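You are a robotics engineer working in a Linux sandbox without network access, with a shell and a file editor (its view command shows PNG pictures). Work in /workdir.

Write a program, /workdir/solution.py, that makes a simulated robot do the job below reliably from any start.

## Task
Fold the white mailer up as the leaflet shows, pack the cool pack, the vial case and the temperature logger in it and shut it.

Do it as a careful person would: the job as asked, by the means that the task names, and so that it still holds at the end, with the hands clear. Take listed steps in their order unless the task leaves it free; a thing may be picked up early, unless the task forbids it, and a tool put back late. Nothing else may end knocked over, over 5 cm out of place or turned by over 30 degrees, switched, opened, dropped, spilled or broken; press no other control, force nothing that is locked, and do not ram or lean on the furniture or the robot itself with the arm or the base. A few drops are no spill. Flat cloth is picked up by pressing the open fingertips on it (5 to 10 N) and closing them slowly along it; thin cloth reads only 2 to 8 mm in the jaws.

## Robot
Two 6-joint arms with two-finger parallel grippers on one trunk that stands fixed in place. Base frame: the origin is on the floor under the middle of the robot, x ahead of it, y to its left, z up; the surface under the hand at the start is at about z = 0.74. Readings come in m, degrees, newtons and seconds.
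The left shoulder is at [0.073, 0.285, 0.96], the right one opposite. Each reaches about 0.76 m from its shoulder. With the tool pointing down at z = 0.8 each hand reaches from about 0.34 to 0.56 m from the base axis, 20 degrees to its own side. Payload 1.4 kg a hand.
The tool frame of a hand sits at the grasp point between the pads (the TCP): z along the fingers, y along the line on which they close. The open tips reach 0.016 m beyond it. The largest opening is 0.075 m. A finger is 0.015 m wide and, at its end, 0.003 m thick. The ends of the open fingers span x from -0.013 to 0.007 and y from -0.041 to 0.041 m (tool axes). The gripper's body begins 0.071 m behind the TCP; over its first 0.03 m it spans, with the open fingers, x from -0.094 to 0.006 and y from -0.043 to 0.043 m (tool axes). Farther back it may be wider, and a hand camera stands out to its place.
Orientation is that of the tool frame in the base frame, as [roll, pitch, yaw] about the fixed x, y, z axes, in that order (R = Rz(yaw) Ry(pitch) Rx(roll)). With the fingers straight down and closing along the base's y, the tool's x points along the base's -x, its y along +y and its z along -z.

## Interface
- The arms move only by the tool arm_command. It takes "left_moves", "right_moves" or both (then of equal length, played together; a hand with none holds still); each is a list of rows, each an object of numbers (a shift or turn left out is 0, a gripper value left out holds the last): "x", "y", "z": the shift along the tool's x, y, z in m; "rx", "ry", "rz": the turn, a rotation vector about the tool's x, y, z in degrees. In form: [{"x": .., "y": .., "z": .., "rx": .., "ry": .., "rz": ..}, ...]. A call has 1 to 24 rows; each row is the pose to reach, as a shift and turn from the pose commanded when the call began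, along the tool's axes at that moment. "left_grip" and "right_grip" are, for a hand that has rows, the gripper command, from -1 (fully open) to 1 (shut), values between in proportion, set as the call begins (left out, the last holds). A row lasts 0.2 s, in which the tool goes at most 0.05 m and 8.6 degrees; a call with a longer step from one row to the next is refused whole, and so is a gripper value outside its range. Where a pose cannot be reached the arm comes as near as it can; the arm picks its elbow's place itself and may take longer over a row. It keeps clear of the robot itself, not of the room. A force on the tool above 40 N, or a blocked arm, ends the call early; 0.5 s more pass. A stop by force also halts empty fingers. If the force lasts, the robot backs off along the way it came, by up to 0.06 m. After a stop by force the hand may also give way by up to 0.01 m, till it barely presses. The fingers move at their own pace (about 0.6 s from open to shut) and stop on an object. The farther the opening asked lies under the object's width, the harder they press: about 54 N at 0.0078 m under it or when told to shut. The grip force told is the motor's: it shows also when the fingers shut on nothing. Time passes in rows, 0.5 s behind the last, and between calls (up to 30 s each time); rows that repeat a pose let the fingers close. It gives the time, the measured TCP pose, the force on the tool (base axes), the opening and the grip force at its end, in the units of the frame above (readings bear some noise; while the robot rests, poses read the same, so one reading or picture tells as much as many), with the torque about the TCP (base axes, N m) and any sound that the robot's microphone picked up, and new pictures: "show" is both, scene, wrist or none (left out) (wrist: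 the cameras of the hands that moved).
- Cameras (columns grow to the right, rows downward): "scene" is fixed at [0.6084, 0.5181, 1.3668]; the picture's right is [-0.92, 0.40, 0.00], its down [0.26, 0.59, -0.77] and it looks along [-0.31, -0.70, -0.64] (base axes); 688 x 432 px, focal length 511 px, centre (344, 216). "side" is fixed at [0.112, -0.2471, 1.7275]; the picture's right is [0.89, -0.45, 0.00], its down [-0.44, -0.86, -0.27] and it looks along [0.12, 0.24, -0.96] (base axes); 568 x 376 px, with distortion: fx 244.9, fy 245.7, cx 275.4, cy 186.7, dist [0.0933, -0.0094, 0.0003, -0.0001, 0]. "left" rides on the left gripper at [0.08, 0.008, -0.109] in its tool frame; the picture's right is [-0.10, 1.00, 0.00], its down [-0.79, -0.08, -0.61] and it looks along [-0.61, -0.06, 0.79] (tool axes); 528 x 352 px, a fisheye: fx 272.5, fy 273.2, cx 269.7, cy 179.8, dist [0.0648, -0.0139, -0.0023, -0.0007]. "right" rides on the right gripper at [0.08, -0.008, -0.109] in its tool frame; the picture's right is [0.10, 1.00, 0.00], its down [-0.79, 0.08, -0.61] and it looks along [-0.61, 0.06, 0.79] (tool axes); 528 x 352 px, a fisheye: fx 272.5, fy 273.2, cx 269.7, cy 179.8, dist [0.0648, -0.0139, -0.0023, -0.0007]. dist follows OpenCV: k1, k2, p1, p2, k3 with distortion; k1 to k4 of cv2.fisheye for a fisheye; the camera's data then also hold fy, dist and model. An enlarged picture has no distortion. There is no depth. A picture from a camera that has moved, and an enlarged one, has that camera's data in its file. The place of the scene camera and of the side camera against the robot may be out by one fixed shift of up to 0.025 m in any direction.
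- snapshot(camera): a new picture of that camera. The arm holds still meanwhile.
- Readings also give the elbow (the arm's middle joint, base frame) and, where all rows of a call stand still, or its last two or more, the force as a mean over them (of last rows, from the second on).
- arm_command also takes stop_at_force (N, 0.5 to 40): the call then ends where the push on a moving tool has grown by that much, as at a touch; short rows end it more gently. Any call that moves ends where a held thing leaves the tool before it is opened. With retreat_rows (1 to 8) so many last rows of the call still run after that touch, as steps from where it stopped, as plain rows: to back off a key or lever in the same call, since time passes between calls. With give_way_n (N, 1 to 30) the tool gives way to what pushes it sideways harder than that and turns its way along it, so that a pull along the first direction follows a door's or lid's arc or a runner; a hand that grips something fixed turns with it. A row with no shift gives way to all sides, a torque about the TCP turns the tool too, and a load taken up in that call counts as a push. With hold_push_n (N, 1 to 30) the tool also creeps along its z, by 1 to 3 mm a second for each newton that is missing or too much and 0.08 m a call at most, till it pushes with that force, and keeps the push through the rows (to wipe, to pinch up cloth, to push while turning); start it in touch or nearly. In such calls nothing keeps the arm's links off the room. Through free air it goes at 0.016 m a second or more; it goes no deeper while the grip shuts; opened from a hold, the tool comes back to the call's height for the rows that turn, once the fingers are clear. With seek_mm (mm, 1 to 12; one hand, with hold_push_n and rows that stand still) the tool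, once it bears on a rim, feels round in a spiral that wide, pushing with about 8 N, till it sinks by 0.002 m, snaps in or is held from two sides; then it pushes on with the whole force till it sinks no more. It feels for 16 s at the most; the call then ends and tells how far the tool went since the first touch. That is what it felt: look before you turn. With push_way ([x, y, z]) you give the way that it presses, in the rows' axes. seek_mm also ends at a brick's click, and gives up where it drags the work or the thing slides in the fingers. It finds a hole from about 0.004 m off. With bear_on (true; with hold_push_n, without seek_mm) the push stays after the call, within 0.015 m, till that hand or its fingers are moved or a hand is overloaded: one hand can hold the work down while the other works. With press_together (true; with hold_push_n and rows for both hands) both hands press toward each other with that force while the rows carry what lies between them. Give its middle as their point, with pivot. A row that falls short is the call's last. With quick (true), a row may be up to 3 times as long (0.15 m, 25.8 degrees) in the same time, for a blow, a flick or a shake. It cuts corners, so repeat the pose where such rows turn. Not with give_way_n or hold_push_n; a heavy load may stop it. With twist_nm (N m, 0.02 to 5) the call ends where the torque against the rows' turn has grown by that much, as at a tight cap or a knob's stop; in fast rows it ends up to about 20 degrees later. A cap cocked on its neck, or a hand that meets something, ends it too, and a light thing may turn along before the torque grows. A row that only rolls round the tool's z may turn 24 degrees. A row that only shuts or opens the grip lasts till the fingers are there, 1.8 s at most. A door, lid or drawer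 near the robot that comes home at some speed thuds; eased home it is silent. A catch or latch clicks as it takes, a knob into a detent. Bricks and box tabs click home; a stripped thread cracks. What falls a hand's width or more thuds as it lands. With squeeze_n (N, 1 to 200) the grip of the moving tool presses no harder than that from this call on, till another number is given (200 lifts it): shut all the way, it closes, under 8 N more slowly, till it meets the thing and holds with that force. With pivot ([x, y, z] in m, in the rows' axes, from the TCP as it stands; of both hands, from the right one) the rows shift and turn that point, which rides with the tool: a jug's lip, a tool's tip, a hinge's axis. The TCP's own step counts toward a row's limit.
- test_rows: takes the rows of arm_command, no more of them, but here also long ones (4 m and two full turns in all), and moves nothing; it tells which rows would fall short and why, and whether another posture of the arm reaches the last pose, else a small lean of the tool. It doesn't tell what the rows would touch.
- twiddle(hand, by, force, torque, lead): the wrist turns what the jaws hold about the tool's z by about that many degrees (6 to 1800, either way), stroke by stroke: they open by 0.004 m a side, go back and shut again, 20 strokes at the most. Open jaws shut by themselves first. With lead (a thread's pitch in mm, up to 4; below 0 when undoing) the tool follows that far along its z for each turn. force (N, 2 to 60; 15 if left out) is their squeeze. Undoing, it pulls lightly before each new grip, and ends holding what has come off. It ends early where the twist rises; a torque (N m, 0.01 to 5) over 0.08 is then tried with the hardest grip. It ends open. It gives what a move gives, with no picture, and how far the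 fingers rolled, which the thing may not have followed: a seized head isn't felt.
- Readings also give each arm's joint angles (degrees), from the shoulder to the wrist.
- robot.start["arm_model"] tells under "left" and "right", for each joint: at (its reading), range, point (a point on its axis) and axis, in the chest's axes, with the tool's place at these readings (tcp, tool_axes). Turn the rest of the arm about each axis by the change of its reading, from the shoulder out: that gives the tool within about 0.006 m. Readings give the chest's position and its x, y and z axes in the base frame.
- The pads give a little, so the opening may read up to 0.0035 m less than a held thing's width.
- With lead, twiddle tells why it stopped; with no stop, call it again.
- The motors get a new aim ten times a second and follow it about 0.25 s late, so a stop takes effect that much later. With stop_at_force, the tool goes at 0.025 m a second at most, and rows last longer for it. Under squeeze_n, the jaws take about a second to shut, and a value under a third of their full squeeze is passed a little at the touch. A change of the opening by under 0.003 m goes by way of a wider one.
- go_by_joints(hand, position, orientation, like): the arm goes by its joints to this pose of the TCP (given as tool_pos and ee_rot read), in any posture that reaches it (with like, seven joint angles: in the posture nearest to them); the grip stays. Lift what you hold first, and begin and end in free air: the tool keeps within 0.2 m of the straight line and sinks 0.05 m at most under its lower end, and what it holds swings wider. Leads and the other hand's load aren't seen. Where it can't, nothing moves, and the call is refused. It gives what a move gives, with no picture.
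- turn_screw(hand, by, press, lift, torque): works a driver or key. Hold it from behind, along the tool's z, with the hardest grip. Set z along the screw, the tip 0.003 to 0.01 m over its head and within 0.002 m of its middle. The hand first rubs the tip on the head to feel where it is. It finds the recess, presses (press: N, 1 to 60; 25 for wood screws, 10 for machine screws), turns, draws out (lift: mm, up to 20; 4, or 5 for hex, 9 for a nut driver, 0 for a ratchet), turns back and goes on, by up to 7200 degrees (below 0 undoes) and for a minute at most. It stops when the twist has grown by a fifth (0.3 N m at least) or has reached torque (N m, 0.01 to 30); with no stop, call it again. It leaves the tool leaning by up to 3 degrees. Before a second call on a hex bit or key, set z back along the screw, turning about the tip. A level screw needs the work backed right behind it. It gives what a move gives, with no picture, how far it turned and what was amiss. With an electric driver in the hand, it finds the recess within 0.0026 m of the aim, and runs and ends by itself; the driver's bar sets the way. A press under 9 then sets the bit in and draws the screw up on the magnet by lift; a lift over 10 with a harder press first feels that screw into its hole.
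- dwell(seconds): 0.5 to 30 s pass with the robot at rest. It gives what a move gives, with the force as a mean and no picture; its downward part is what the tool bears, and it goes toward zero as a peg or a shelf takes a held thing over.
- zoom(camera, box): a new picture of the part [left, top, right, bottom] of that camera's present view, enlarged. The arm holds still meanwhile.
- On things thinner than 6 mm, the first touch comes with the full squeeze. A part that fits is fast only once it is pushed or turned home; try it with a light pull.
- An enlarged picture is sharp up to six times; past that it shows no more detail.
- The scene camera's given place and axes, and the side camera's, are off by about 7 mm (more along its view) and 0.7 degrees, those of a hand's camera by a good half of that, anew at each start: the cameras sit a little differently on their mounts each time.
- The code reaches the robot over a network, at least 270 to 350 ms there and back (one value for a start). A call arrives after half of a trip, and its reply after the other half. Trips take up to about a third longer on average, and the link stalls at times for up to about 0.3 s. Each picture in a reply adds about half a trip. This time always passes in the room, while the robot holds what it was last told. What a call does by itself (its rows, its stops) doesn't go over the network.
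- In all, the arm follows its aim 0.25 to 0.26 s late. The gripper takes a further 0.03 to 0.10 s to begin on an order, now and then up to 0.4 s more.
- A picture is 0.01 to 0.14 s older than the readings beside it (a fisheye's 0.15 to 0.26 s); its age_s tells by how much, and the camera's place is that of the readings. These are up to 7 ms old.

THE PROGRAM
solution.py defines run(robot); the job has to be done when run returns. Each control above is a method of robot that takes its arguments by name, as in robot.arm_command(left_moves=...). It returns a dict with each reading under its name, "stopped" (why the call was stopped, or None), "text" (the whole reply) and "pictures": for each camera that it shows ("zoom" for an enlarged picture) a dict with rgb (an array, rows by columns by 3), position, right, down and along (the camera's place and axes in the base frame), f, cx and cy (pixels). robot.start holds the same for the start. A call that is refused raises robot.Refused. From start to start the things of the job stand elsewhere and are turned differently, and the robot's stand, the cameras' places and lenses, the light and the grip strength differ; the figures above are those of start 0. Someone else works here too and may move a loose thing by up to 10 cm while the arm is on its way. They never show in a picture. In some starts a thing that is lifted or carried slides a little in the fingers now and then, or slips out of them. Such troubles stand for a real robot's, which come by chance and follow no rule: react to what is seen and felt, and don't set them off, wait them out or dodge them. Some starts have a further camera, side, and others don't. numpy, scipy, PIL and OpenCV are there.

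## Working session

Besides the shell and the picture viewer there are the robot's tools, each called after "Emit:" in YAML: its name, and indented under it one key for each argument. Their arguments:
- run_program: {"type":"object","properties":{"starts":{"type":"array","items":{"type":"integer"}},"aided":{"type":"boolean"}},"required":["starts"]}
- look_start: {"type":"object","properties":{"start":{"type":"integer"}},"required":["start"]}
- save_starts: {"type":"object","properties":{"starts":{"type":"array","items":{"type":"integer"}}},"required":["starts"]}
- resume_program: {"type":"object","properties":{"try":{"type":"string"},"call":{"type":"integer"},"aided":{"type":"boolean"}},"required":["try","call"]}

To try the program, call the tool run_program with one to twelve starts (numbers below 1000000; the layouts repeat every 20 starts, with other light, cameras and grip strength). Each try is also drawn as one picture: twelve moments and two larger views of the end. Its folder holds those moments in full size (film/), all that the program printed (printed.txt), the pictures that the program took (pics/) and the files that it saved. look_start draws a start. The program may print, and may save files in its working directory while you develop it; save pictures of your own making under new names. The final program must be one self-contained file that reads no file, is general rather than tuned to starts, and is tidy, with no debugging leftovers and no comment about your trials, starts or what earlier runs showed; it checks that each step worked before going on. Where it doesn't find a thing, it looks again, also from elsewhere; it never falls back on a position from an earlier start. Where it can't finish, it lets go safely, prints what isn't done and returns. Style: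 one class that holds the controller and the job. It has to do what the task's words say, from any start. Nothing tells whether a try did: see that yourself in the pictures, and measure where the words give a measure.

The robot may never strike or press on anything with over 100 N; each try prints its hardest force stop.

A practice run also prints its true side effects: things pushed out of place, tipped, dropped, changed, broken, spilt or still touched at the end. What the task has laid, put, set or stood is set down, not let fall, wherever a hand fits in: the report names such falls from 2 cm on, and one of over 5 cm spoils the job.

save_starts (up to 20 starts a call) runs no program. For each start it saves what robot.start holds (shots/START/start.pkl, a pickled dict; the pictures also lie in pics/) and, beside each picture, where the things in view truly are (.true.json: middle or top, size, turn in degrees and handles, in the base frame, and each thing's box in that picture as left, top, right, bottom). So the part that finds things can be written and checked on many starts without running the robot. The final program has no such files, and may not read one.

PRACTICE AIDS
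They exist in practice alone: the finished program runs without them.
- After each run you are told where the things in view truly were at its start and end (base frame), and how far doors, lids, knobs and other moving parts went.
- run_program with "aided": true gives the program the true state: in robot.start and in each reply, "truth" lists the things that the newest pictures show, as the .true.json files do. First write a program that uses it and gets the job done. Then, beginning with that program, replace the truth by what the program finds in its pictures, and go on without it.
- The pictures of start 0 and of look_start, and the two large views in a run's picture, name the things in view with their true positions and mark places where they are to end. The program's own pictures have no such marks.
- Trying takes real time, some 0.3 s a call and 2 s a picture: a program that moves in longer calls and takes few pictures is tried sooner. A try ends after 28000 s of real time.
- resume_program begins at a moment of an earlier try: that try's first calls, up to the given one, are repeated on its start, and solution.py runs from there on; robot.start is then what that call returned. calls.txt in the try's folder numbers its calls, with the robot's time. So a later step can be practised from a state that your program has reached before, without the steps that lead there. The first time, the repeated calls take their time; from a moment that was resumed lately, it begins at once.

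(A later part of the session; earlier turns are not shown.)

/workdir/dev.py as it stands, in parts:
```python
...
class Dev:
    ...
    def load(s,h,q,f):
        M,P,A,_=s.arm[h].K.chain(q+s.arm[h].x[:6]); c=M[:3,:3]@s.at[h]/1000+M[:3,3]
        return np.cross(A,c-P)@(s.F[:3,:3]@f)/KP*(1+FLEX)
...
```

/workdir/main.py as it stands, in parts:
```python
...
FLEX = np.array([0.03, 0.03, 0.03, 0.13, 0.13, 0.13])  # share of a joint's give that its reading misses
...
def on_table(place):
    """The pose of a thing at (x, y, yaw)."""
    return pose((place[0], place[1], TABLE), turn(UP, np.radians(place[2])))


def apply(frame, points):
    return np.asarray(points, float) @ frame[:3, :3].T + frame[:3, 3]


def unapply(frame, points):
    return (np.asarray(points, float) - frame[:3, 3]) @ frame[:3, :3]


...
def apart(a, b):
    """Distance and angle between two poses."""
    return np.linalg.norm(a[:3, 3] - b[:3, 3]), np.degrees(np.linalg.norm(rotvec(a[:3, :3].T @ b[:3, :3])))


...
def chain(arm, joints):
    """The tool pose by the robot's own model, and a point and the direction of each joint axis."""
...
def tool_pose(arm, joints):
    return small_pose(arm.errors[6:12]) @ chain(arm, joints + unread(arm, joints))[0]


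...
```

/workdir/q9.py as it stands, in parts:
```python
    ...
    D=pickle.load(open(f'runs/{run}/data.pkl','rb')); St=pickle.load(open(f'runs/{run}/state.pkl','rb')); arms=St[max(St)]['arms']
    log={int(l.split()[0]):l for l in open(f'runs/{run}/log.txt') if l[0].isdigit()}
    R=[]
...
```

```bash
cd /workdir; cat > /tmp/cam.py <<'EOF'
import sys,pickle,re; sys.path.insert(0,'/workdir')
import numpy as np
from main import *
np.set_printoptions(precision=1,suppress=True,linewidth=200)
def show(run,ns):
    st=pickle.load(open(f'runs/{run}/state.pkl','rb')); k=min(k for k in st if k>=ns[0]); arms=st[k]['arms']; box=on_table(st[max(k for k in st if k<ns[0])]['place'])
    for n,h,sent,q,F,f,_ in pickle.load(open(f'runs/{run}/data.pkl','rb')):
        if n in ns and h=='left':
            a=arms[h]; T=tool_pose(a,q-FLEX*(sent-q)); w=a.width
            P=unapply(box,apply(T,np.array([[0,20,16],[0,-20,16],[89,8,-121],[-95,43,-55],[-95,-43,-55]])))
            print(run,n,*P,'dq',np.degrees(sent-q),'f',np.array(f))
show('065_start52',[67,68,69,70,137,138,139]); show('065_start1',[70,71,72]); show('065_start44',[70,71,72]); show('065_start1',[128,129,130])
EOF
python3 /tmp/cam.py; grep -n "STIFFNESS =\|FLEX =" src/a_base.py; ls runs/065_start52/film
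```

```text
065_start52 67 [ 5.8 72.7 21.2] [-32.3  72.3   8.8] [-24.4 225.8  70.9] [ -7.3  39.1 136.5] [-89.1  38.4 109.9] dq [-0.1  0.5 -0.4  0.2 -0.2 -0.5] f [-0.3  0.3  2. ]
065_start52 68 [ 9.5 68.3 21.2] [-28.3  67.8   8.2] [-21.3 222.5  67.2] [ -5.7  37.2 137. ] [-87.   36.  108.9] dq [-0.1  1.3 -0.1  0.6 -0.1 -0.4] f [-1.2 -0.1  3.3]
065_start52 69 [17.3 58.9 30.2] [-20.2  57.8  16.3] [-14.1 215.1  68.3] [ -0.5  33.2 146.8] [-81.2  30.9 117.1] dq [ 0.2  7.   4.1 18.4  2.1  0.8] f [0.2 0.1 1.5]
065_start52 70 [15.5 66.5 24.7] [-22.2  65.6  11.4] [-16.4 220.9  69.1] [ -0.   36.3 140.6] [-81.2  34.4 112.2] dq [ 0.2  0.2  0.5 -0.3 -0.4  0.4] f [0.2 0.  0.9]
065_start52 137 [10.7 66.7 21.1] [-27.3  66.6   8.9] [-18.5 219.8  71.5] [ -2.   32.8 136.4] [-83.9  32.6 110.1] dq [-0.2  0.3 -0.1 -0.1 -0.2 -0.6] f [-0.1 -0.2  0.5]
065_start52 138 [13.7 62.1 20.2] [-24.2  61.8   7.4] [-15.9 216.2  67.2] [ -1.1  30.5 135.9] [-82.6  30.  108.3] dq [-0.2  1.2  0.   0.2 -0.  -0.4] f [-1.4  1.9  8.2]
065_start52 139 [13.8 62.6 16.8] [-24.2  62.2   4.4] [-15.7 216.6  64.2] [  0.3  30.9 132.6] [-81.4  30.1 105.8] dq [ 0.   6.4  4.1 15.8  1.6  0.9] f [-0.8  3.1 23.5]
065_start1 70 [ 5.6 73.6 20.5] [-32.6  73.3   8.7] [-23.6 226.6  71.3] [ -5.5  39.6 135.9] [-87.7  39.1 110.7] dq [-0.   0.6  0.5 -0.9 -0.3 -0.2] f [-0.4 -0.9  0.9]
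065_start1 71 [ 8.3 68.6 20.5] [-29.8  68.4   8.4] [-20.2 222.7  68.3] [ -4.1  36.8 136.3] [-86.1  36.4 110.4] dq [-0.1  1.4  0.3 -0.6  0.1 -0.2] f [-3.6  3.4  5.9]
065_start1 72 [ 3.9 65.  16.1] [-34.6  64.7   5.2] [-22.9 219.7  62.7] [ -5.   34.7 132.7] [-87.7  34.2 109.4] dq [-0.2  6.2  4.5 14.7  3.4  0.2] f [-0.2  1.2 23. ]
065_start44 70 [ 4.1 73.1 16.7] [-35.5  73.1  10.6] [-16.4 227.   69. ] [  9.7  40.8 132.9] [-75.4  40.6 120. ] dq [ 0.   0.2  0.  -0.4 -0.1 -0.1] f [0.6 0.1 0.4]
065_start44 71 [ 5.9 70.9 13.4] [-33.6  70.8   7. ] [-14.7 225.4  63.9] [ 10.4  39.8 130.1] [-74.5  39.7 116.3] dq [-0.   1.2  0.2 -0.8  0.  -0.1] f [-1.2  1.3  5.1]
065_start44 72 [ 6.4 73.3 10.4] [-33.1  72.8   4.2] [-15.9 227.3  61.7] [ 11.8  41.7 126.9] [-73.2  40.6 113.5] dq [ 0.2  5.1  3.2 11.6  4.5  0.2] f [ 0.4 -0.8 20.7]
065_start1 128 [47.4 45.4 15.1] [ 7.4 45.1 14.8] [ 33.8 203.2  57.2] [ 69.6  22.6 131.6] [-16.4  21.9 130.9] dq [ 0.1  0.6 -0.5  0.5 -0.3 -0.3] f [ 0.5 -0.3 -0.2]
065_start1 129 [47.2 46.6  8.6] [ 7.2 46.2  8.4] [ 33.7 204.2  51.1] [ 69.9  23.4 124.9] [-16.1  22.7 124.6] dq [-0.   0.8 -0.5  0.1 -0.4 -0.4] f [-2.   0.9  1.7]
065_start1 130 [42.5 42.8  4.5] [ 2.5 43.1  5. ] [ 31.9 200.9  46.1] [ 66.8  20.2 120.7] [-19.2  20.7 121.7] dq [-0.3  8.4  4.6  9.  12.2 -1.3] f [-0.3 -1.7 25.9]
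29:STIFFNESS = np.array([80, 80, 80, 10, 10, 10]) * 1000.0  # N mm per radian
30:FLEX = np.array([0.03, 0.03, 0.03, 0.13, 0.13, 0.13])  # share of a joint's give that its reading misses
00_0s.png
01_58s.png
02_95s.png
03_134s.png
04_197s.png
05_275s.png
06_437s.png
07_611s.png
08_796s.png
09_934s.png
10_1096s.png
11_1247s.png
```

```bash
cd /workdir; cat > /tmp/dev.py <<'EOF'
import sys,pickle,re,glob; sys.path.insert(0,'/workdir')
import numpy as np
from main import *
np.set_printoptions(precision=1,suppress=True,linewidth=200)
R=[]
for f in sorted(glob.glob('runs/06[345]_*/data.pkl')):
    run=f.split('/')[1]; st=pickle.load(open(f'runs/{run}/state.pkl','rb')); arms=st[max(st)]['arms']
    L={int(l.split()[0]):l for l in open(f'runs/{run}/log.txt') if re.match(r'\d+ ',l)}
    for n,h,sent,q,F,fo,_ in pickle.load(open(f,'rb')):
        if np.linalg.norm(F)>9 or 'blocked' in L.get(n,''):
            a=arms[h]; d,ang=apart(chain(a,sent)[0],chain(a,q)[0])
            nxt=L.get(n+1,'x x').split()[1]
            R.append((run,n,h,L[n].split()[1]+'>'+nxt,d,ang,np.degrees(sent-q),np.linalg.norm(F),'blocked' in L[n]))
print('blocked'); 
for r in R:
    if r[-1]: print(*r[:4],f'{r[4]:.0f} {r[5]:.0f}',r[6],round(r[7]))
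for name,key in (('dist',lambda r:r[4]),('ang',lambda r:r[5]),('joint',lambda r:np.abs(r[6]).max())):
    print(name)
    for r in sorted((r for r in R if not r[-1]),key=key)[::-1][:7]: print(*r[:4],f'{r[4]:.0f} {r[5]:.0f}',r[6],round(r[7]))
import collections
G=collections.defaultdict(list)
for r in R:
    if not r[-1]: G[re.sub(r':\d+','',r[3])].append((r[4],r[5],np.abs(r[6]).max()))
for k,v in G.items():
    v=np.array(v)
    if v[:,0].max()>60: print(k,len(v),'med',np.median(v,0),'max',v.max(0))
EOF
python3 /tmp/dev.py
```

```text
blocked
064_start1 73 left bear:1390>try_to:1295 163 31 [-0.1  6.8  4.2 19.6  4.6  0.5] 20
064_start1 84 left bear:1390>try_to:1295 164 32 [-0.1  6.8  4.  20.3  4.8  0.8] 20
064_start1 107 left bear:1390>try_to:1295 164 32 [-0.1  6.8  3.9 20.2  4.6  0.8] 20
064_start1 118 left bear:1390>try_to:1295 163 32 [ 0.1  6.7  3.7 20.8  5.1  0.8] 20
064_start1 141 left bear:1390>try_to:1295 161 31 [-0.3  7.1  3.4 20.4  4.7  0.6] 20
064_start38 67 left bear:1390>try_to:1295 160 31 [-0.   6.6  3.6 20.6  5.   0.6] 20
064_start38 78 left bear:1390>try_to:1295 161 32 [ 0.2  6.7  3.8 20.4  4.8  0.8] 20
064_start38 107 left bear:1390>try_to:1295 161 31 [-0.1  6.8  4.1 19.5  5.   0.8] 20
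064_start38 571 left bear:1390>try_to:1295 151 30 [-0.1  6.2  3.7 19.   9.7 -4. ] 20
064_start38 585 left bear:1390>try_to:1295 152 30 [-0.1  6.   4.  19.2  9.8 -3.9] 20
064_start8 49 left bear:1390>try_to:1295 164 32 [ 0.   6.7  3.8 20.9  4.4  0.9] 20
064_start8 60 left bear:1390>try_to:1295 164 32 [-0.1  6.6  4.1 20.6  4.4  0.6] 20
064_start8 83 left bear:1390>try_to:1295 165 32 [-0.1  6.7  4.2 20.4  4.4  1.1] 20
064_start8 94 left bear:1390>try_to:1295 163 32 [-0.1  6.7  3.4 21.6  4.2  0.9] 20
064_start8 117 left bear:1390>try_to:1295 164 32 [-0.1  6.8  4.  20.5  4.   0.5] 20
065_start50 465 right shut_lid:1774>try_to:1303 113 23 [ 1.5  4.4  3.7 13.1 -7.8  3.8] 12
065_start51 71 left bear:1398>try_to:1303 153 29 [ 0.1  6.8  4.  18.3  2.8  1.1] 20
065_start52 69 left bear:1398>try_to:1303 155 30 [ 0.2  7.   4.1 18.4  2.1  0.8] 20
065_start52 79 left bear:1398>try_to:1303 157 30 [ 0.3  7.   4.2 18.4  1.9  0.8] 20
065_start52 107 left bear:1398>try_to:1303 155 30 [ 0.   6.9  4.2 18.2  2.3  0.9] 20
065_start52 117 left bear:1398>try_to:1303 155 30 [ 0.1  7.1  3.9 18.4  2.2  0.8] 20
dist
065_start38 125 left bear:1398>fold_front:1562 150 26 [-0.5  8.6  4.8  9.9 11.8 -1.1] 26
063_start1 130 left bear:1337>fold_front:1498 147 26 [-0.5  8.4  4.8 10.3 11.8 -1.1] 26
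063_start7 137 left bear:1337>fold_front:1498 147 26 [-0.4  8.2  4.5 11.5 11.6 -1.1] 26
065_start42 150 left bear:1398>fold_front:1562 147 26 [-0.6  7.8  4.9 11.3 11.3 -1.1] 26
064_start38 186 left bear:1390>fold_front:1552 147 25 [-0.5  8.5  4.8  9.3 12.  -1. ] 26
064_start38 118 left bear:1390>raise_lid:1538 146 28 [-0.2  6.2  4.1 17.1  4.9  0.1] 20
064_start21 127 left bear:1390>fold_front:1552 146 25 [-0.5  8.4  4.9  9.3 11.9 -1.1] 26
ang
064_start38 118 left bear:1390>raise_lid:1538 146 28 [-0.2  6.2  4.1 17.1  4.9  0.1] 20
064_start15 79 left bear:1390>raise_lid:1538 138 27 [-0.   5.7  3.8 16.6  6.2  0.5] 20
064_start21 72 left bear:1390>raise_lid:1538 142 27 [-0.2  6.1  4.3 15.8  5.4  0.1] 20
064_start13 78 left bear:1390>raise_lid:1538 133 27 [-0.2  5.2  3.6 17.   5.6  0.1] 20
065_start52 139 left bear:1398>raise_lid:1548 141 27 [ 0.   6.4  4.1 15.8  1.6  0.9] 20
063_start7 137 left bear:1337>fold_front:1498 147 26 [-0.4  8.2  4.5 11.5 11.6 -1.1] 26
065_start8 49 left bear:1398>raise_lid:1548 139 26 [-0.2  6.4  3.8 15.9  2.5  0.9] 20
joint
064_start38 118 left bear:1390>raise_lid:1538 146 28 [-0.2  6.2  4.1 17.1  4.9  0.1] 20
064_start13 78 left bear:1390>raise_lid:1538 133 27 [-0.2  5.2  3.6 17.   5.6  0.1] 20
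064_start15 79 left bear:1390>raise_lid:1538 138 27 [-0.   5.7  3.8 16.6  6.2  0.5] 20
064_start33 77 left bear:1390>raise_lid:1538 130 26 [-0.4  5.5  3.5 16.4  5.5  0.1] 20
065_start51 88 left bear:1398>raise_lid:1548 137 26 [-0.2  6.   3.8 16.1  2.6  0.6] 20
063_start1 109 left pry:1421>pry:1424 78 11 [  0.2   5.1   2.4 -16.1  -3.9   3.5] 22
063_start15 488 left bear:1337>shut_lid:1693 80 17 [ 0.3  4.7  2.6  0.9 16.  -3.3] 20
bear>pry 148 med [53.2  7.   5.6] max [124.4  20.4   8.6]
pry>pry 296 med [68.5 10.5  7.6] max [123.7  20.4  16.1]
bear>raise_lid 33 med [122.8  24.   13.4] max [146.4  27.8  17.1]
bear>fold_front 33 med [133.8  23.8  12.1] max [149.5  26.5  12.7]
push_round>push_round 221 med [88.1 17.3  8.8] max [115.4  23.3  11.5]
push_round>ease_back 66 med [100.8  18.6   9.3] max [118.6  24.   12.1]
bear>fold_back 33 med [72.6 15.7 12.9] max [82.4 17.3 13.4]
bear>fold_ears 46 med [108.6  19.6  10.7] max [117.   20.5  11.4]
hold>fold_ears 21 med [68.8 12.6  6. ] max [72.2 12.9  7. ]
hold>raise_side 44 med [70.  13.   6.4] max [74.7 13.6  7.6]
hold>fold_wing 37 med [71.9 13.4  6.6] max [75.8 14.2  7.6]
hold>fold_tuck 18 med [71.3 13.3  6.5] max [74.5 13.7  7.1]
bear>shut_lid 32 med [83.5 17.4 15.6] max [116.5  22.9  16. ]
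shut_lid>shut_lid 6 med [87.1 17.3 14.8] max [89.1 17.4 15.5]
shut_lid>retire 30 med [56.4 10.7  4.4] max [61.1 11.9  5.4]
latch>latch 6 med [58.9 12.9  5.3] max [63.6 13.2  5.8]
hold>right_side 3 med [67.3 12.4  5.9] max [68.3 12.5  6. ]
fold_side>fold_side 1 med [66.8 12.3  6. ] max [66.8 12.3  6. ]
fold_wing>fold_wing 17 med [71.6 13.2  6.5] max [74.5 13.7  7.2]
hold_side>raise_side 24 med [69.5 12.9  6.3] max [75.2 13.9  7. ]
hold_side>fold_wing 24 med [71.7 13.4  6.6] max [74.8 13.9  7.6]
hold_side>fold_tuck 12 med [72.6 13.4  6.4] max [125.   20.6   8.1]
```

```bash
cd /workdir; sed -n 207,262p src/a_base.py | cut -c1-170
```

```text
# ---------------------------------------------------------------- the mailer's shape

def mailer_panels():
    """The panels of the flat blank; each hangs on its parent by a crease through `hinge`."""
    def mirrored(half):
        return np.vstack([half, (np.array(half) * [1, -1])[::-1]])

    notch = [(-110, 0) + 10.5 * ray(a) for a in (15, 45, 70, 90)]
    corner = [(241, 56) + 22 * ray(a) for a in (90, 67.5, 45, 22.5, 0)]
    ear = np.array([(108.5, 90), (107, 113), (93, 138), (59, 138), (55, 134.5), (55, 90)])
    wing = [(113.5, 82.3), (114.5, 90), (119, 100), (127, 110), (138, 120), (155.5, 132.5), (186.5, 132.5),
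            (204, 82.3)]
    panels = {
        "base": Panel(None, None, None, mirrored([(-51.5, 93.4), (51.5, 93.4)])),
        "front": Panel("base", -51.5 * U, -U, mirrored(notch + [(-110, 91), (-51.5, 91)])),
        "back": Panel("base", 51.5 * U, U, mirrored([(51.5, 91), (110.4, 91)])),
        "lid": Panel("back", 110.4 * U, U, mirrored([(110.4, 82.3), (210, 82.3)])),
        "tuck": Panel("lid", 210 * U, U, mirrored([(210, 78)] + corner))}
    for hand, side in SIDE.items():
        for name, parent, hinge, outline in (
                ("front ear", "front", 90, ear * [-1, 1]),
                ("back ear", "back", 90, ear),
                ("wing", "lid", 82.3, wing),
                ("wall", "base", 93.4, [(-52.7, 93.4), (-52.7, 152.4), (52.7, 152.4), (52.7, 93.4)]),
                ("top", hand + " wall", 152.4, [(-48.3, 152.4), (-48.3, 159), (48.3, 159), (48.3, 152.4)]),
                ("inner", hand + " top", 159, [(-48, 159), (-45.7, 216.5), (-10, 216.5), (-8, 219.5), (8, 219.5),
                                               (10, 216.5), (45.7, 216.5), (48, 159)])):
            panels[f"{hand} {name}"] = Panel(parent, hinge * side * V, side * V, np.array(outline) * [1, side])
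    return panels


PANELS = mailer_panels()
HINGES = list(PANELS)[1:]
ERECTED = np.array([[(-55, -97, 0), (55, 97, 62)], [(45, -133, 62), (80, 133, 215)]])  # blocks round tray and lid


def panel_raster():
    raster = np.zeros((600, 600), np.uint8)
    for number, panel in enumerate(PANELS.values()):
        cv2.fillPoly(raster, [np.round(16 * (panel.outline + 300)).astype(np.int32)], number + 1, shift=4)
    return raster.astype(int) - 1


RASTER = panel_raster()


def panel_at(flat):
    """The number of the panel at these points of the flat blank, or -1."""
    cell = np.clip(np.round(flat[..., :2] + 300), 0, 599).astype(int)
    return RASTER[cell[..., 1], cell[..., 0]]


def rim_samples():
    """Points along all edges of the panels: panel, place, outward normal and whether the card is cut there."""
    numbers, points, normals = [], [], []
    for number, panel in enumerate(PANELS.values()):
```

```bash
cd /workdir; for p in "(375,0,0)" "(425,0,0)" "(440,0,0)" "(395,45,0)" "(395,-90,0)" "(395,0,12),(395,-50,12)" "(395,0,-12),(395,-50,-12)" "(420,30,9),(420,-80,9),(420,30,-9),(420,-80,-9)"; do echo "== $p"; python3 check.py wingL,wingR,tuck,shut "[$p]" | grep -v "^  .*\(card\|behind\|swing\)" | sed -E 's/ (table|card|swing) -?[0-9]+//g'; done; grep -h "^near" runs/065*/log.txt | sort | uniq | head -14
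```

```text
== (375,0,0)
wingL joint 20 elbow 103 plat 12 arms 53 behind -87 left -364
       plat 12 hold_side:1441 r (375, 0, 0)
wingR joint 20 elbow 103 plat 12 arms 53 behind -87 left -233
       plat 12 hold_side:1441 l (375, 0, 0)
tuck joint 9 elbow 75 plat 12 arms 51 behind -44 left -233
       plat 12 hold_side:1441 l (375, 0, 0)
shut joint 27 elbow 64 plat 77 arms 53 behind -38 left -276
== (425,0,0)
wingL joint 20 elbow 87 plat 59 arms 53 behind -87 left -364
wingR joint 20 elbow 87 plat 59 arms 53 behind -87 left -274
tuck joint 14 elbow 52 plat 59 arms 53 behind -44 left -274
shut joint 17 elbow 41 plat 126 arms 53 behind -38 left -281
       elbow 41 shut_lid:1768 r (425, 0, 0)
== (440,0,0)
wingL joint 20 elbow 82 plat 73 arms 53 behind -87 left -364
wingR joint 20 elbow 82 plat 73 arms 53 behind -87 left -291
tuck joint 9 elbow 42 plat 73 arms 53 behind -44 left -291
       elbow 42 fold_tuck:1741 r (440, 0, 0)
   FAIL (440, 0, 0) the right hand can't reach that far ['shut_lid:1768', 'move:912', 'play:874']
shut joint 19 elbow 39 plat 141 arms 89 behind -38 left -276
       elbow 39 shut_lid:1761 r (440, 0, 0)
== (395,45,0)
wingL joint 19 elbow 88 plat 33 arms 53 behind -87 left -364
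wingR joint 22 elbow 103 plat 28 arms 53 behind -87 left -233
tuck joint 16 elbow 64 plat 28 arms 53 behind -41 left -233
shut joint 16 elbow 37 plat 103 arms 53 behind -38 left -275
       elbow 37 shut_lid:1768 r (395, 45, 0)
== (395,-90,0)
wingL joint 26 elbow 101 plat 26 arms 53 behind -87 left -363
wingR joint 2 elbow 77 plat 36 arms 53 behind -87 left -235
       joint 2 fold_wing:1728 rJ6 (395, -90, 0)
tuck joint -0 elbow 67 plat 36 arms 47 behind -48 left -235
       joint -0 fold_tuck:1741 rJ6 (395, -90, 0)
shut joint 27 elbow 77 plat 86 arms 53 behind -38 left -289
== (395,0,12),(395,-50,12)
wingL joint 24 elbow 107 plat 50 arms 53 behind -57 left -374
wingR joint -3 elbow 44 plat 18 arms 53 behind -148 left -233
       joint -3 fold_wing:1728 rJ6 (395, -50, 12)
tuck joint -8 elbow 34 plat 18 arms 40 behind -81 left -233
       joint -8 fold_tuck:1741 rJ4 (395, -50, 12)
       elbow 34 fold_tuck:1741 r (395, 0, 12)
shut joint 20 elbow 52 plat 41 arms 53 behind -1 left -282
== (395,0,-12),(395,-50,-12)
wingL joint 13 elbow 58 plat 15 arms 53 behind -146 left -354
       plat 15 hold_side:1441 r (395, -50, -12)
wingR joint 20 elbow 102 plat 52 arms 53 behind -57 left -233
tuck joint 5 elbow 87 plat 52 arms 53 behind -9 left -233
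shut joint 27 elbow 60 plat 102 arms 53 behind -79 left -276
== (420,30,9),(420,-80,9),(420,30,-9),(420,-80,-9)
wingL joint 9 elbow 48 plat 39 arms 53 behind -130 left -372
   FAIL (420, -80, 9) the right hand can't reach that far ['holding:63', 'holding:1461', 'fold_wing:1724']
wingR joint 19 elbow 63 plat 42 arms 53 behind -129 left -263
   FAIL (420, 30, 9) the right hand can't reach that far ['holding:63', 'holding:1461', 'fold_tuck:1741']
   FAIL (420, -80, 9) the right hand can't reach that far ['holding:63', 'holding:1461', 'fold_tuck:1741']
tuck joint 8 elbow 72 plat 42 arms 53 behind -20 left -263
   FAIL (420, 30, 9) the right hand can't reach that far ['shut_lid:1768', 'move:912', 'play:874']
shut joint 14 elbow 31 plat 75 arms 53 behind -69 left -298
       elbow 31 shut_lid:1761 r (420, 30, 9)
near 145.0 far 595.0 left 405.0
near 180.0 far 605.0 left 500.0
near 190.0 far 640.0 left 400.0
near 195.0 far 640.0 left 400.0
near 205.0 far 650.0 left 405.0
near 210.0 far 650.0 left 495.0
near 245.0 far 690.0 left 400.0
near 250.0 far 695.0 left 505.0
near 255.0 far 700.0 left 395.0
near 260.0 far 700.0 left 455.0
near 285.0 far 730.0 left 395.0
near 295.0 far 750.0 left 395.0
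```

```bash
cd /workdir && wc -l src/*.py && cat src/e_folds.py
```

```text
   299 src/a_base.py
    74 src/b_course.py
   328 src/b_vision.py
   394 src/c_control.py
   294 src/d_items.py
   388 src/e_folds.py
    99 src/f_job.py
     4 src/z_run.py
  1880 total

    # ------------------------------------------------------------ holding the mailer and pushing its flaps

    def bear(self, hand, way, width, over=55):
        """Comes down gently on a waypoint and takes up its push."""
        self.move(hand, self.shifted(hand, over * UP, way), width=width, squeeze_n=200)
        self.settle(hand, self.shifted(hand, 10 * UP, way))
        self.move(hand, self.shifted(hand, 0 * UP, way), step=7)
        self.move(hand, way, step=15, hold=1)

    def hold_flat(self, hand, u, v, width, out, force=20.0, front=0, over=55, forward=0, x=V):
        """Presses with the fingertips on card that lies on the table."""
        way = self.way(hand, (u, v, 1 + 6.5 * sin(out)), tilt(front, out), x, -force * UP)
        self.bear(hand, way._replace(point=way.point + forward * np.sign(-way.pose[0, 1]) * V), width, over)

    def gripping(self, hand, u, w, width, front, force=0.0):
        """The waypoint at which the jaws stand astride what is upright on the hand's side."""
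        return self.straddling(hand, (90 - width / 2, w), 0, width, (0, -force), front=front, u=u)

    def right_wall(self, hand, wall, start):
        """Takes a leaning wall by its ear and sets it all but upright."""
        sign, lean, goal = (1, 51, 90) if wall == "back" else (-1, 18, 87)

        def on_ear(angle, width, force=0.0, over=0.0):
            u, w = (51.5, 1.5) + 22 * ray(angle) + 28 * ray(angle + 90)
            return self.gripping(hand, sign * u, w + over, width, lean + sign * (angle - 90), force)

        beyond, force = (goal + 4, 7) if start < goal else (goal - 7, 0)
        self.move(hand, on_ear(start, 36, over=60), on_ear(start, 36), width=36, hold=1)
        self.move(hand, on_ear(start, 3), width=0, squeeze_n=12, hold=4)
        self.move(hand, on_ear(start, 3, force / 2), on_ear(beyond, 3, force), step=10, hold=1)
        self.move(hand, on_ear(goal if force else beyond + 4, 3))
        self.move(hand, self.arms[hand].way, width=36, squeeze_n=200, hold=2)
        self.move(hand, on_ear(goal, 36, over=50))

    def hold_base(self, hand):
        self.move(hand, self.way(hand, (-30, 150, 150), tilt(18, 30), V), width=0)
        self.hold_flat(hand, 18, 36, 0, 30, 16, front=18, over=95)

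    def hold_side(self, hand):
        """Holds the mailer by both ears of this side, or by its finished wall."""
        locked = self.is_locked(hand)
        for wall in WALLS:  # leaning out, a wall's ears bar the inner walls; leaning in, the front wall itself does
            if not locked and not 85 < self.angles[wall] < (90.3 if wall == "front" else 99):
                self.right_wall(hand, wall, self.angles[wall])
                if self.angles[wall] < 81:
                    self.right_wall(hand, wall, 82)
        u, w, thickness, lean = (-10, 38, 9.6, 30) if locked else (3, 12, 3, 28)
        self.move(hand, self.gripping(hand, u, 105, 40, lean), width=40)
        self.move(hand, self.gripping(hand, u, w, 40, lean), hold=1)
        self.move(hand, self.gripping(hand, u, w, thickness, lean), width=0, squeeze_n=30, hold=4)
        self.move(hand, self.gripping(hand, u, w, thickness, lean, 14), hold=1)

    def hold_top(self, hand):
        """Presses one fingertip on a finished side wall, just outside the path of the lid's wing."""
        self.move(hand, self.straddling(hand, (130, 110), 45, 24, front=0, u=-20), width=24)
        self.bear(hand, self.straddling(hand, (90, 62), 45, 24, (-1.5, -20), front=0, u=-20), 24, 18)

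    def let_go(self, hand):
        if not self.arms[hand].way.force.any():
            return
        self.move(hand, self.shifted(hand, 0 * UP))
        if self.opening(hand) > 1.5:
            self.move(hand, self.arms[hand].way, width=40, hold=2, squeeze_n=200)
        self.retire(hand, 100)

    def holding(self, action, hand):
        """One hand acts while the other holds the mailer."""
        loose = min(self.angles[f"{OTHER[hand]} {wall} ear"] for wall in WALLS) < EAR_ANGLE
        self.move(hand, self.home(hand), width=0)
        (self.hold_base if loose or action == self.fold_ears else self.hold_side)(OTHER[hand])
        action(hand)
        self.let_go(OTHER[hand])

    def retire(self, hand, height=0):
        self.move(hand, *self.lifting(hand, height), self.home(hand))

    def pry(self, hand, crease, outward, length, x, squeeze, roll, pitch=0):
        """Lifts the edge of a flap that lies flat.

        One finger holds the card inside the crease, the other is shut on the cut edge, and the hand rolls
        about the first.
        """
        def stance(inset, angle, force=0.0, outer=0.0, width=OPEN):
            z = (outward * sin(angle) - UP * cos(angle)) * cos(pitch) - x * sin(pitch)
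            spot = np.array([*crease, 3 + 6.5 * sin(pitch)]) + (length - inset) * outward
            way = self.way(hand, spot, z, x, -force * UP, finger=-outward, width=width)
            return way._replace(point=way.point * [1, 1 - 2 * outer, 1])  # the outer finger's share of the push

        level = -2.3  # the outer fingertip lies on the table, lower than the inner one by the card's thickness
        self.move(OTHER[hand], self.home(OTHER[hand]))
        outer, harder = PRY_VARIANTS[self.attempt % len(PRY_VARIANTS)]
        self.bear(hand, stance(OPEN - 4, level, PRY_PUSH, outer), OPEN, 42)
        self.move(hand, stance(OPEN - 5, level, PRY_PUSH, outer, OPEN - 2), width=0, squeeze_n=squeeze + harder, hold=3)
        width = max(self.opening(hand), 60)
        self.move(hand, *(stance(width, angle, PRY_PUSH, -0.09, width)
                          for angle in np.linspace(level, roll, int(np.ceil((roll - level) / 8.2)) + 1)[1:]),
                  step=50, twist=8.5)
        self.move(hand, stance(width, roll, PRY_PUSH / 2, 0, width), stance(width, roll / 2, 3, 0, width),
                  width=OPEN, squeeze_n=200)
        self.move(hand, self.shifted(hand, 42 * UP, stance(OPEN - 4, 0)))

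    def pushing(self, hand, fold, angle, force=0.0, gap=0.0, radius=None):
        """The waypoint at which the shut fingers bear on a flap that stands at this angle."""
        planned, front, out, _, dig, _ = course(fold, angle)
        radius = planned if radius is None else radius
        along, normal = heading(fold, angle), heading(fold, angle + 90)
        fingers = FINGERS @ axes(tilt(front, out), fold.x).T
        touching = ((fingers @ along <= max(fold.length - radius, 1)) & (fingers[:, 2] <= fold.top - fold.crease[2]))
        tip = fold.crease + radius * along - (1.5 + gap + (fingers[touching] @ normal).max()) * normal
        tip[2] = max(tip[2], -fingers[:, 2].min())
        return self.way(hand, tip, tilt(front, out), fold.x, force * normal - (force > 0) * dig * along)

    def push_round(self, hand, fold, angle, goal, waypoint=None):
        """Pushes a flap round to an angle, harder wherever it lags behind the fingers' path."""
        waypoint = waypoint or self.pushing
        force, slipped = fold.force, 0.0
        for _ in range(25):
            aim = min(angle + course(fold, angle)[5], goal)
            way = waypoint(hand, fold, aim, force, radius=course(fold, aim)[0] + slipped)
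            self.move(hand, way, step=12, hold=1)
            planned, reached = (complex(*(np.array([fold.flat, fold.raised]) @ (tip - fold.crease)))
                                for tip in (self.tip(hand, way.pose), self.tip(hand)))
            lag = np.angle(planned / reached)
            angle = aim - np.degrees(lag)
            limit = course(fold, angle)[3]
            if angle > goal - fold.slack or (aim == goal and force >= limit):
                return
            behind = lag * abs(reached) / max(self.softness(hand, heading(fold, angle + 90)), 1.2)
            force = float(np.clip(force + (1.8 if angle > goal - 25 else 0.8) * behind, 0.5, limit))
            slipped += abs(reached) - abs(planned)
            slipped -= np.clip(slipped, -fold.slip, fold.slip)

    def ease_back(self, hand, fold, *angles):
        self.move(hand, *(self.pushing(hand, fold, angle) for angle in angles))

    # ------------------------------------------------------------ the front and back walls and their ears

    def pry_wing(self):
        self.pry("right", (170, 82.3), V, 50.2, -U, 9, 22, pitch=22)

    def pry_front(self):
        self.pry("right", (-51.5, 30), -U, 59, V, 11, 22)

    def pry_side(self, hand):
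        self.pry(hand, (-25, 159), V, 57.5, -U, 10, 38)

    def raise_lid(self):
        """Shovels one finger in under the pried wing and swings lid and back wall up."""
        def shovel(angle, v, over=0.0, lift=0.0, push=0.0):
            along, normal = heading(BACK_WALL, angle), heading(BACK_WALL, angle + 90)
            slant = turn(UP, np.radians(np.interp(angle, [15, 60, 104], [14, 0, -5])))  # spares room at both ends
            return self.way("right", 51.5 * U + 118 * along + over * normal + v * V, slant @ tilt(0, 64),
                            slant @ -along, lift * normal - push * V, finger=-normal, width=OPEN)

        lean = np.interp(self.place[0], [255, 300, 360], [-7, 7, 18])  # clear of the robot's plate and of the lid
        self.hold_flat("left", -18 + lean / 4, 72, 40, 38, front=lean)
        height = np.clip(1.5 + 25 * sin(self.angles["right wing"]), 5, 9)  # a tip that rubs on the table would jam
        self.move("right", shovel(0, 150, 40), shovel(0, 146, 16), width=OPEN)
        self.settle("right", shovel(0, 143, height), UP, 1)
        self.move("right", self.shifted("right", 25 * self.box[:3, 1]), shovel(0, 85, height + 1, 0.3, 1),
                  shovel(0, 66, height + 2, 0.5, 2), shovel(15, 66, 0, 2, 1), step=9)
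        self.move("right", *(shovel(angle, 66, 0, 2.5) for angle in (30, 45, 60, 75, 90, 104)), step=20)
        self.move("right", *(shovel(angle, 66) for angle in (90, 75, 60, 46)), shovel(46, 160))
        self.move("right", self.way("right", (60, 230, 140), tilt(0, 40), -U))
        self.move("left", *self.lifting("left", 60))

    def fold_front(self):
        start = max(8, self.angles["front"] - 20)
        entry = self.pushing("right", FRONT_WALL, start, radius=69)
        self.move("right", self.shifted("right", 40 * UP, entry), width=0)
        self.hold_flat("left", 27, 45, 28, 42, 26, forward=10)
        self.move("right", entry, step=12, hold=1)
        self.move("right", self.pushing("right", FRONT_WALL, start, 0.3), step=10, hold=1)
        self.push_round("right", FRONT_WALL, start, 157)
        self.ease_back("right", FRONT_WALL, 145, 130, 110, 90, 70)
        self.move("right", self.way("right", (-100, 80, 110), tilt(33, 18), V), self.home("right"))
        self.move("left", *self.lifting("left", 70))

    def fold_back(self):
        start = np.clip(self.angles["back"] - 17, 25, 65)
        entry = self.pushing("right", BACK_WALL, start)
        aside = self.way("right", (51.5 + 100 * cos(start), 165, 100 * sin(start) - 6), tilt(14, 48), -U)
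        self.move("left", self.way("left", (-40, 190, 120), tilt(0, 20), -U))
        self.hold_flat("left", -10, 148, OPEN, 28, 18, x=-V)
        self.move("right", self.way("right", (60, 220, 130), tilt(10, 40), -U), aside, entry, width=0)
        self.push_round("right", BACK_WALL, start + 4, 161)
        self.ease_back("right", BACK_WALL, 145, 130, 110, 90, 70)
        self.move("right", self.shifted("right", -135 * self.box[:3, 1]), self.way("right", (20, 230, 130), tilt(0, 45), -U))
        self.move("left", *self.lifting("left", 40), self.way("left", (-40, 200, 130), tilt(0, 20), -U))

    def fold_ears(self, hand):
        """Folds both ears of one side in, far enough for them to spring back along the base's edge."""
        back, front = (self.angles[f"{hand} {wall} ear"] for wall in WALLS)
        if back < 35:
            start = min(back, -20) - 12
            entry = self.pushing(hand, BACK_EAR_START, start, gap=8)
            aside = self.shifted(hand, SIDE[hand] * 55 * self.box[:3, 1] + 12 * UP, entry)
            self.move(hand, self.way(hand, (40, 210, 100), tilt(0, 50), BACK_EAR_START.x), aside, entry)
            self.push_round(hand, BACK_EAR_START, start + 20, 102)
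            self.ease_back(hand, BACK_EAR_START, 80, 55, 30)
            self.move(hand, self.way(hand, (25, 175, 45), tilt(10, 50), BACK_EAR_START.x))
        if back < EAR_ANGLE:
            self.move(hand, self.way(hand, (15, 200, 60), tilt(22, 45), V), self.way(hand, (45, 155, 28), tilt(22, 45), V),
                      self.pushing(hand, BACK_EAR, 15, gap=3))
            self.push_round(hand, BACK_EAR, 40, 170)
            self.ease_back(hand, BACK_EAR, 140, 115, 90, 70)
            self.move(hand, *self.lifting(hand, 55))
        if front < EAR_ANGLE:
            entry = self.pushing(hand, FRONT_EAR, min(front - 22, 20), gap=5)
            self.move(hand, self.shifted(hand, 70 * UP, entry), entry)
            self.push_round(hand, FRONT_EAR, min(front - 7, 35), 168)
            self.ease_back(hand, FRONT_EAR, 140, 115, 90, 70)
        self.retire(hand, 65)

    # ------------------------------------------------------------ the side walls

    def straddling(self, hand, spot, out, width, force=(0, 0), front=40, u=18):
        """The waypoint at which the jaws open across a side wall, with the inner finger's pad at (v, w)."""
        z = np.array([sin(front), -sin(out) * cos(front), -cos(out) * cos(front)])
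        tip = np.array(spot) + 6 * sin(front) * ray(90 - out)
        return self.way(hand, (u, *tip), z, -U, (0, *force), finger=-V, width=width)

    def raise_side(self, hand):
        """Shovels the shut fingers in under a side, raises it and opens the jaws on the way."""
        def raising(angle, radius, out, width, force, front, u):
            return self.straddling(hand, (93.4, 1.5) + radius * ray(angle), out, width, force * ray(angle + 90), front, u)

        height = np.clip(30 * sin(self.side_angle(hand)), 4.5, 8)  # midway between the table and the lifted edge
        self.move(hand, self.straddling(hand, (236, 60), 50, 0, front=12, u=0))
        self.settle(hand, self.straddling(hand, (230, height), 58, 0, front=12, u=0), UP, 3)
        self.move(hand, self.shifted(hand, 2 * UP - 24 * SIDE[hand] * self.box[:3, 1]), step=12)  # it dips on the way
        self.move(hand, raising(12, 108, 58, 0, 1, 12, 0), raising(30, 102, 52, 0, 1, 24, 5),
                  raising(40, 100, 46, 0, 1, 30, 10), step=20)
        self.move(hand, raising(55, 94, 44, 64, 1, 36, 10), width=64, hold=2)
        self.move(hand, raising(65, 80, 42, 64, 1, 40, 14), raising(78, 72, 42, 64, 1, 40, 18), step=20)
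        self.settle(hand, raising(90, 74, 42, 64, 2, 40, 18), UP, 2.5)

    def right_side(self, hand):
        """Cages the upper edge of a half-rolled side that has sprung back, and sets it upright."""
        def caging(angle, force=0.0):
            out = np.interp(angle, [50, 90], [50, 38])
            pad = (93.4, 1.5) + 48 * ray(angle) + 1.5 * ray(angle - 90)
            return self.straddling(hand, pad - 36 * ray(-out), out, 36, force * ray(angle + 90),
                                   np.interp(angle, [50, 90], [28, 40]))

        angles = np.linspace(min(self.angles[hand + " wall"], 80) - 8, 92, 4)
        first = caging(angles[0])
        self.move(hand, self.shifted(hand, -50 * first.pose[:3, 2], first), width=36)
        self.move(hand, first, *(caging(angle, 2) for angle in angles[1:]), step=14, hold=1)

    def fold_side(self, hand):
        """Raises a side wall, rolls its inner wall over the ears and works the tab into its slot."""
        self.clicked = False
        if self.side_angle(hand) - self.angles[hand + " wall"] < 55:
            self.raise_side(hand)
            rolling = ROLLING
        else:
            self.right_side(hand)
            rolling = ROLLING[3:]
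        for top, radius, out, force, drag in rolling:
            along, normal, width = ray(110 + top), ray(200 + top), self.arms[hand].width
            spot = WALL_TOP + 6.6 * ray(90 + top) + radius * along - 1.5 * normal
            self.move(hand, self.straddling(hand, spot, out, width, force * normal + drag * along), step=12, hold=1)
        for angle, radius, out, width, force in ((205, 38, 24, 50, 2.5), (215, 40, 16, 44, 2.5), (230, 44, 6, 40, 2)):
            normal = ray(angle + 90)
            spot = (WALL_TOP + 6.6 * ray(45 + angle / 2) + radius * ray(angle)
                    - (1.5 + 3 * max(0, sin(angle + out))) * normal)
            self.move(hand, self.straddling(hand, spot, out, width, force * normal - (3, 0)),
                      width=width, step=12, hold=1, squeeze_n=25)
            if np.linalg.norm(self.lag(hand)) > 30:
                raise RuntimeError("the inner wall doesn't come round")
        self.move(hand, self.straddling(hand, (73, 18), 0, 22, (-1, 0)), self.straddling(hand, (85.3, 20), 7, 9.6),
                  width=0, step=20, hold=4)
        if self.opening(hand) < 5:
            raise RuntimeError("the side wall isn't between the jaws")
        self.move(hand, self.straddling(hand, (85.3, 19), 0, 9.6), step=12, hold=2)
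        self.let_go(OTHER[hand])
        self.latch(hand)

    def latch(self, hand):
        """Rolls the hand that pinches a side wall inward, which draws the inner wall down until its tab clicks."""
        for out, force, squeeze in LATCHING:
            if not self.clicked:
                self.move(hand, self.straddling(hand, (85.3, 19), out, 9.6, (0, -force)), width=0, step=12, hold=2,
                          squeeze_n=squeeze)
        self.move(hand, self.straddling(hand, (85.3, 19), 0, 9.6), step=12, hold=1)
        if self.clicked:  # the next look checks that the wall stays up
            self.angles.update({f"{hand} {part}": angle for part, angle in LOCKED_SIDE.items()})
            self.move(hand, self.arms[hand].way, width=max(35, self.opening(hand) + 20), hold=2, squeeze_n=200)
            self.retire(hand, 70)
        else:  # the side springs open, and would hang in jaws that aren't wide open
            self.move(hand, self.straddling(hand, (62, 35), 15, OPEN), self.straddling(hand, (58, 62), 42, OPEN),
                      self.straddling(hand, (102, 112), 42, OPEN), self.home(hand), width=OPEN, step=15, squeeze_n=200)

    # ------------------------------------------------------------ packing

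    def pack(self, name):
        if name not in self.items:
            self.seek_item(name)
        hand = self.hand_for(name)
        grasp = self.pick(hand, name, packing_grasps(name))
        if grasp is None:
            self.park(name, distances([apply(self.box, grid([-100, 130], [-160, 160], [0]))]))
            return
        entry, slot, roll = SLOTS[name]

        def over(u, v, height, roll):
            place = pose((u, v, 3 + height + grasp.width / 2 * abs(sin(roll))), turn(U, np.radians(roll)))
            return Way(self.box @ place @ pose(NO_PUSH, turn(UP, np.radians(grasp.yaw))) @ grasp.tool, NO_PUSH, FINGERTIP)

        self.move(hand, self.shifted(hand, 60 * UP), self.way(hand, (-25, 250, 90), tilt(PACKING_LEAN), -U),
                  over(-15, entry, 85, 0), over(-4, entry, 70, roll), step=25)
        self.settle(hand, over(0, entry, 30, roll))
        if entry != slot:
            self.move(hand, over(2, entry, 4, roll), step=12)
        self.set_down(over(3, slot, 0, roll), grasp.width + 8, 85 * UP - 12 * self.box[:3, 0], 3 if entry != slot else 12)
        del self.items[name]

    # ------------------------------------------------------------ the lid

    def fold_wing(self, hand):
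        """Pushes a wing round with the front finger and pinches it flat against the upright lid."""
        def pad(forward, v, width, force=NO_PUSH):
            return self.way(hand, wing.crease + forward * wing.raised + v * V, (sin(10), -sin(68), -cos(68)), -UP,
                            force, finger=-U, width=width)

        def waypoint(_, fold, angle, force, radius):
            lean = np.interp(angle, [70, 115], [6, 0])  # the lid gives way until the wing is upright
            v, forward = radius * ray(angle) - np.interp(angle, [0, 90], [4.5, 1.5]) * ray(angle + 90)
            return pad(lean + forward, v, 50, force * heading(fold, angle + 90))

        wing = WING._replace(crease=np.insert(lid_point(89 + self.angles["lid"], 89, 48), 1, 82.3))
        outside = self.way(hand, (20, 200, 170), (0.2, -1, -0.8), V - UP)
        self.move(hand, outside, pad(-30, 100, 50), pad(-30, 39, 50), width=50)
        self.push_round(hand, wing, 0, 120, waypoint)
        self.move(hand, pad(30, -28, 42, -2 * V), pad(8, -38, 11), width=11, step=8, hold=3)
        self.move(hand, pad(8, -38, 11), width=60, hold=2)
        self.move(hand, pad(50, -5, 60), pad(50, 100, 60), outside, self.home(hand))

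    def fold_tuck(self, hand):
        """Clamps the tuck flap from the side and rolls it forward over the lid's edge."""
        def clamp(angle, back=0.0, off=0.0):
            along = np.insert(ray(86 + angle), 1, 0)
            z = -unit(V + along)
            return self.way(hand, np.insert(lid_point(86 - back, 86), 1, 36) + 24 * along - off * z, z, V)

        # The lid is leant back at the end, since the wrist can't roll farther.
        rolled = {angle: clamp(angle, 22 * max(0, angle - 45) / 35) for angle in (15, 30, 45, 52, 60, 75, 80)}
        back = 86 - self.angles["back"] - self.angles["lid"]
        start = self.angles["tuck"] - back
        self.move(hand, self.way(hand, (0, 220, 220), (0.3, -1, -1), V), clamp(start, back, 60), width=60)
        self.move(hand, clamp(start, back), hold=1)
        self.move(hand, clamp(start, back), width=0, hold=4, squeeze_n=40)
        self.move(hand, *(rolled[angle] for angle in (15, 30, 45, 60, 75, 80) if angle > start), hold=1)
        self.move(hand, *(rolled[angle] for angle in (75, 60, 52)))
        self.move(hand, clamp(52, 3), width=40, hold=2, squeeze_n=200)
        self.move(hand, clamp(52, 3, 70), self.home(hand))

    def shut_lid(self, hand):
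        """Swings the lid down with the tuck flap caged between the fingers, so that it goes in behind the wall."""
        def jaws(spot, lean, width, force=(0, 0), finger=-U, v=-8):
            z = (sin(lean) * cos(18), -sin(18), -cos(lean) * cos(18))
            u, w = spot + 6 * sin(18) * ray(90 + lean)
            return self.way(hand, (u, v, w), z, V, (force[0], 0, force[1]), finger=finger, width=width)

        holder = OTHER[hand]
        self.hold_top(holder)
        start, bent = self.angles["back"] + self.angles["lid"], min(self.angles["tuck"], 54)
        rest = 89 + self.angles["lid"], bent + 2
        first, lean, width, _ = tuck_push(start, bent, 40, False, rest)
        self.move(hand, jaws(np.array([-20, 215]), 10, width, v=120),
                  jaws(first + 20 * ray(start + bent - 70), lean + 6, width, v=10), width=width)
        trim = np.zeros(2)
        for lid, tuck, radius, caged in SHUTTING:
            if tuck < bent:
                continue
            spot, lean, width, force = tuck_push(max(lid, start + 1), tuck, radius, caged, rest)
            self.move(hand, jaws(spot, lean, width, force + trim), width=width, step=12, hold=1)
            trim = np.clip(trim + self.lag(hand)[[0, 2]] * (0.16, 0.22), -3, 3)
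            if np.linalg.norm(self.lag(holder)) > 20:
                raise RuntimeError("the holding hand has slipped")
        for lid, lean, width, force in PRESSING:
            normal = ray(lid - 90)
            self.move(hand, jaws(lid_point(lid, 90, 62) + 1.5 * normal, lean, width, -force * normal, finger=U),
                      width=width, step=14, hold=1)
        self.retire(hand, 60)
        self.retire(holder, 50)
```

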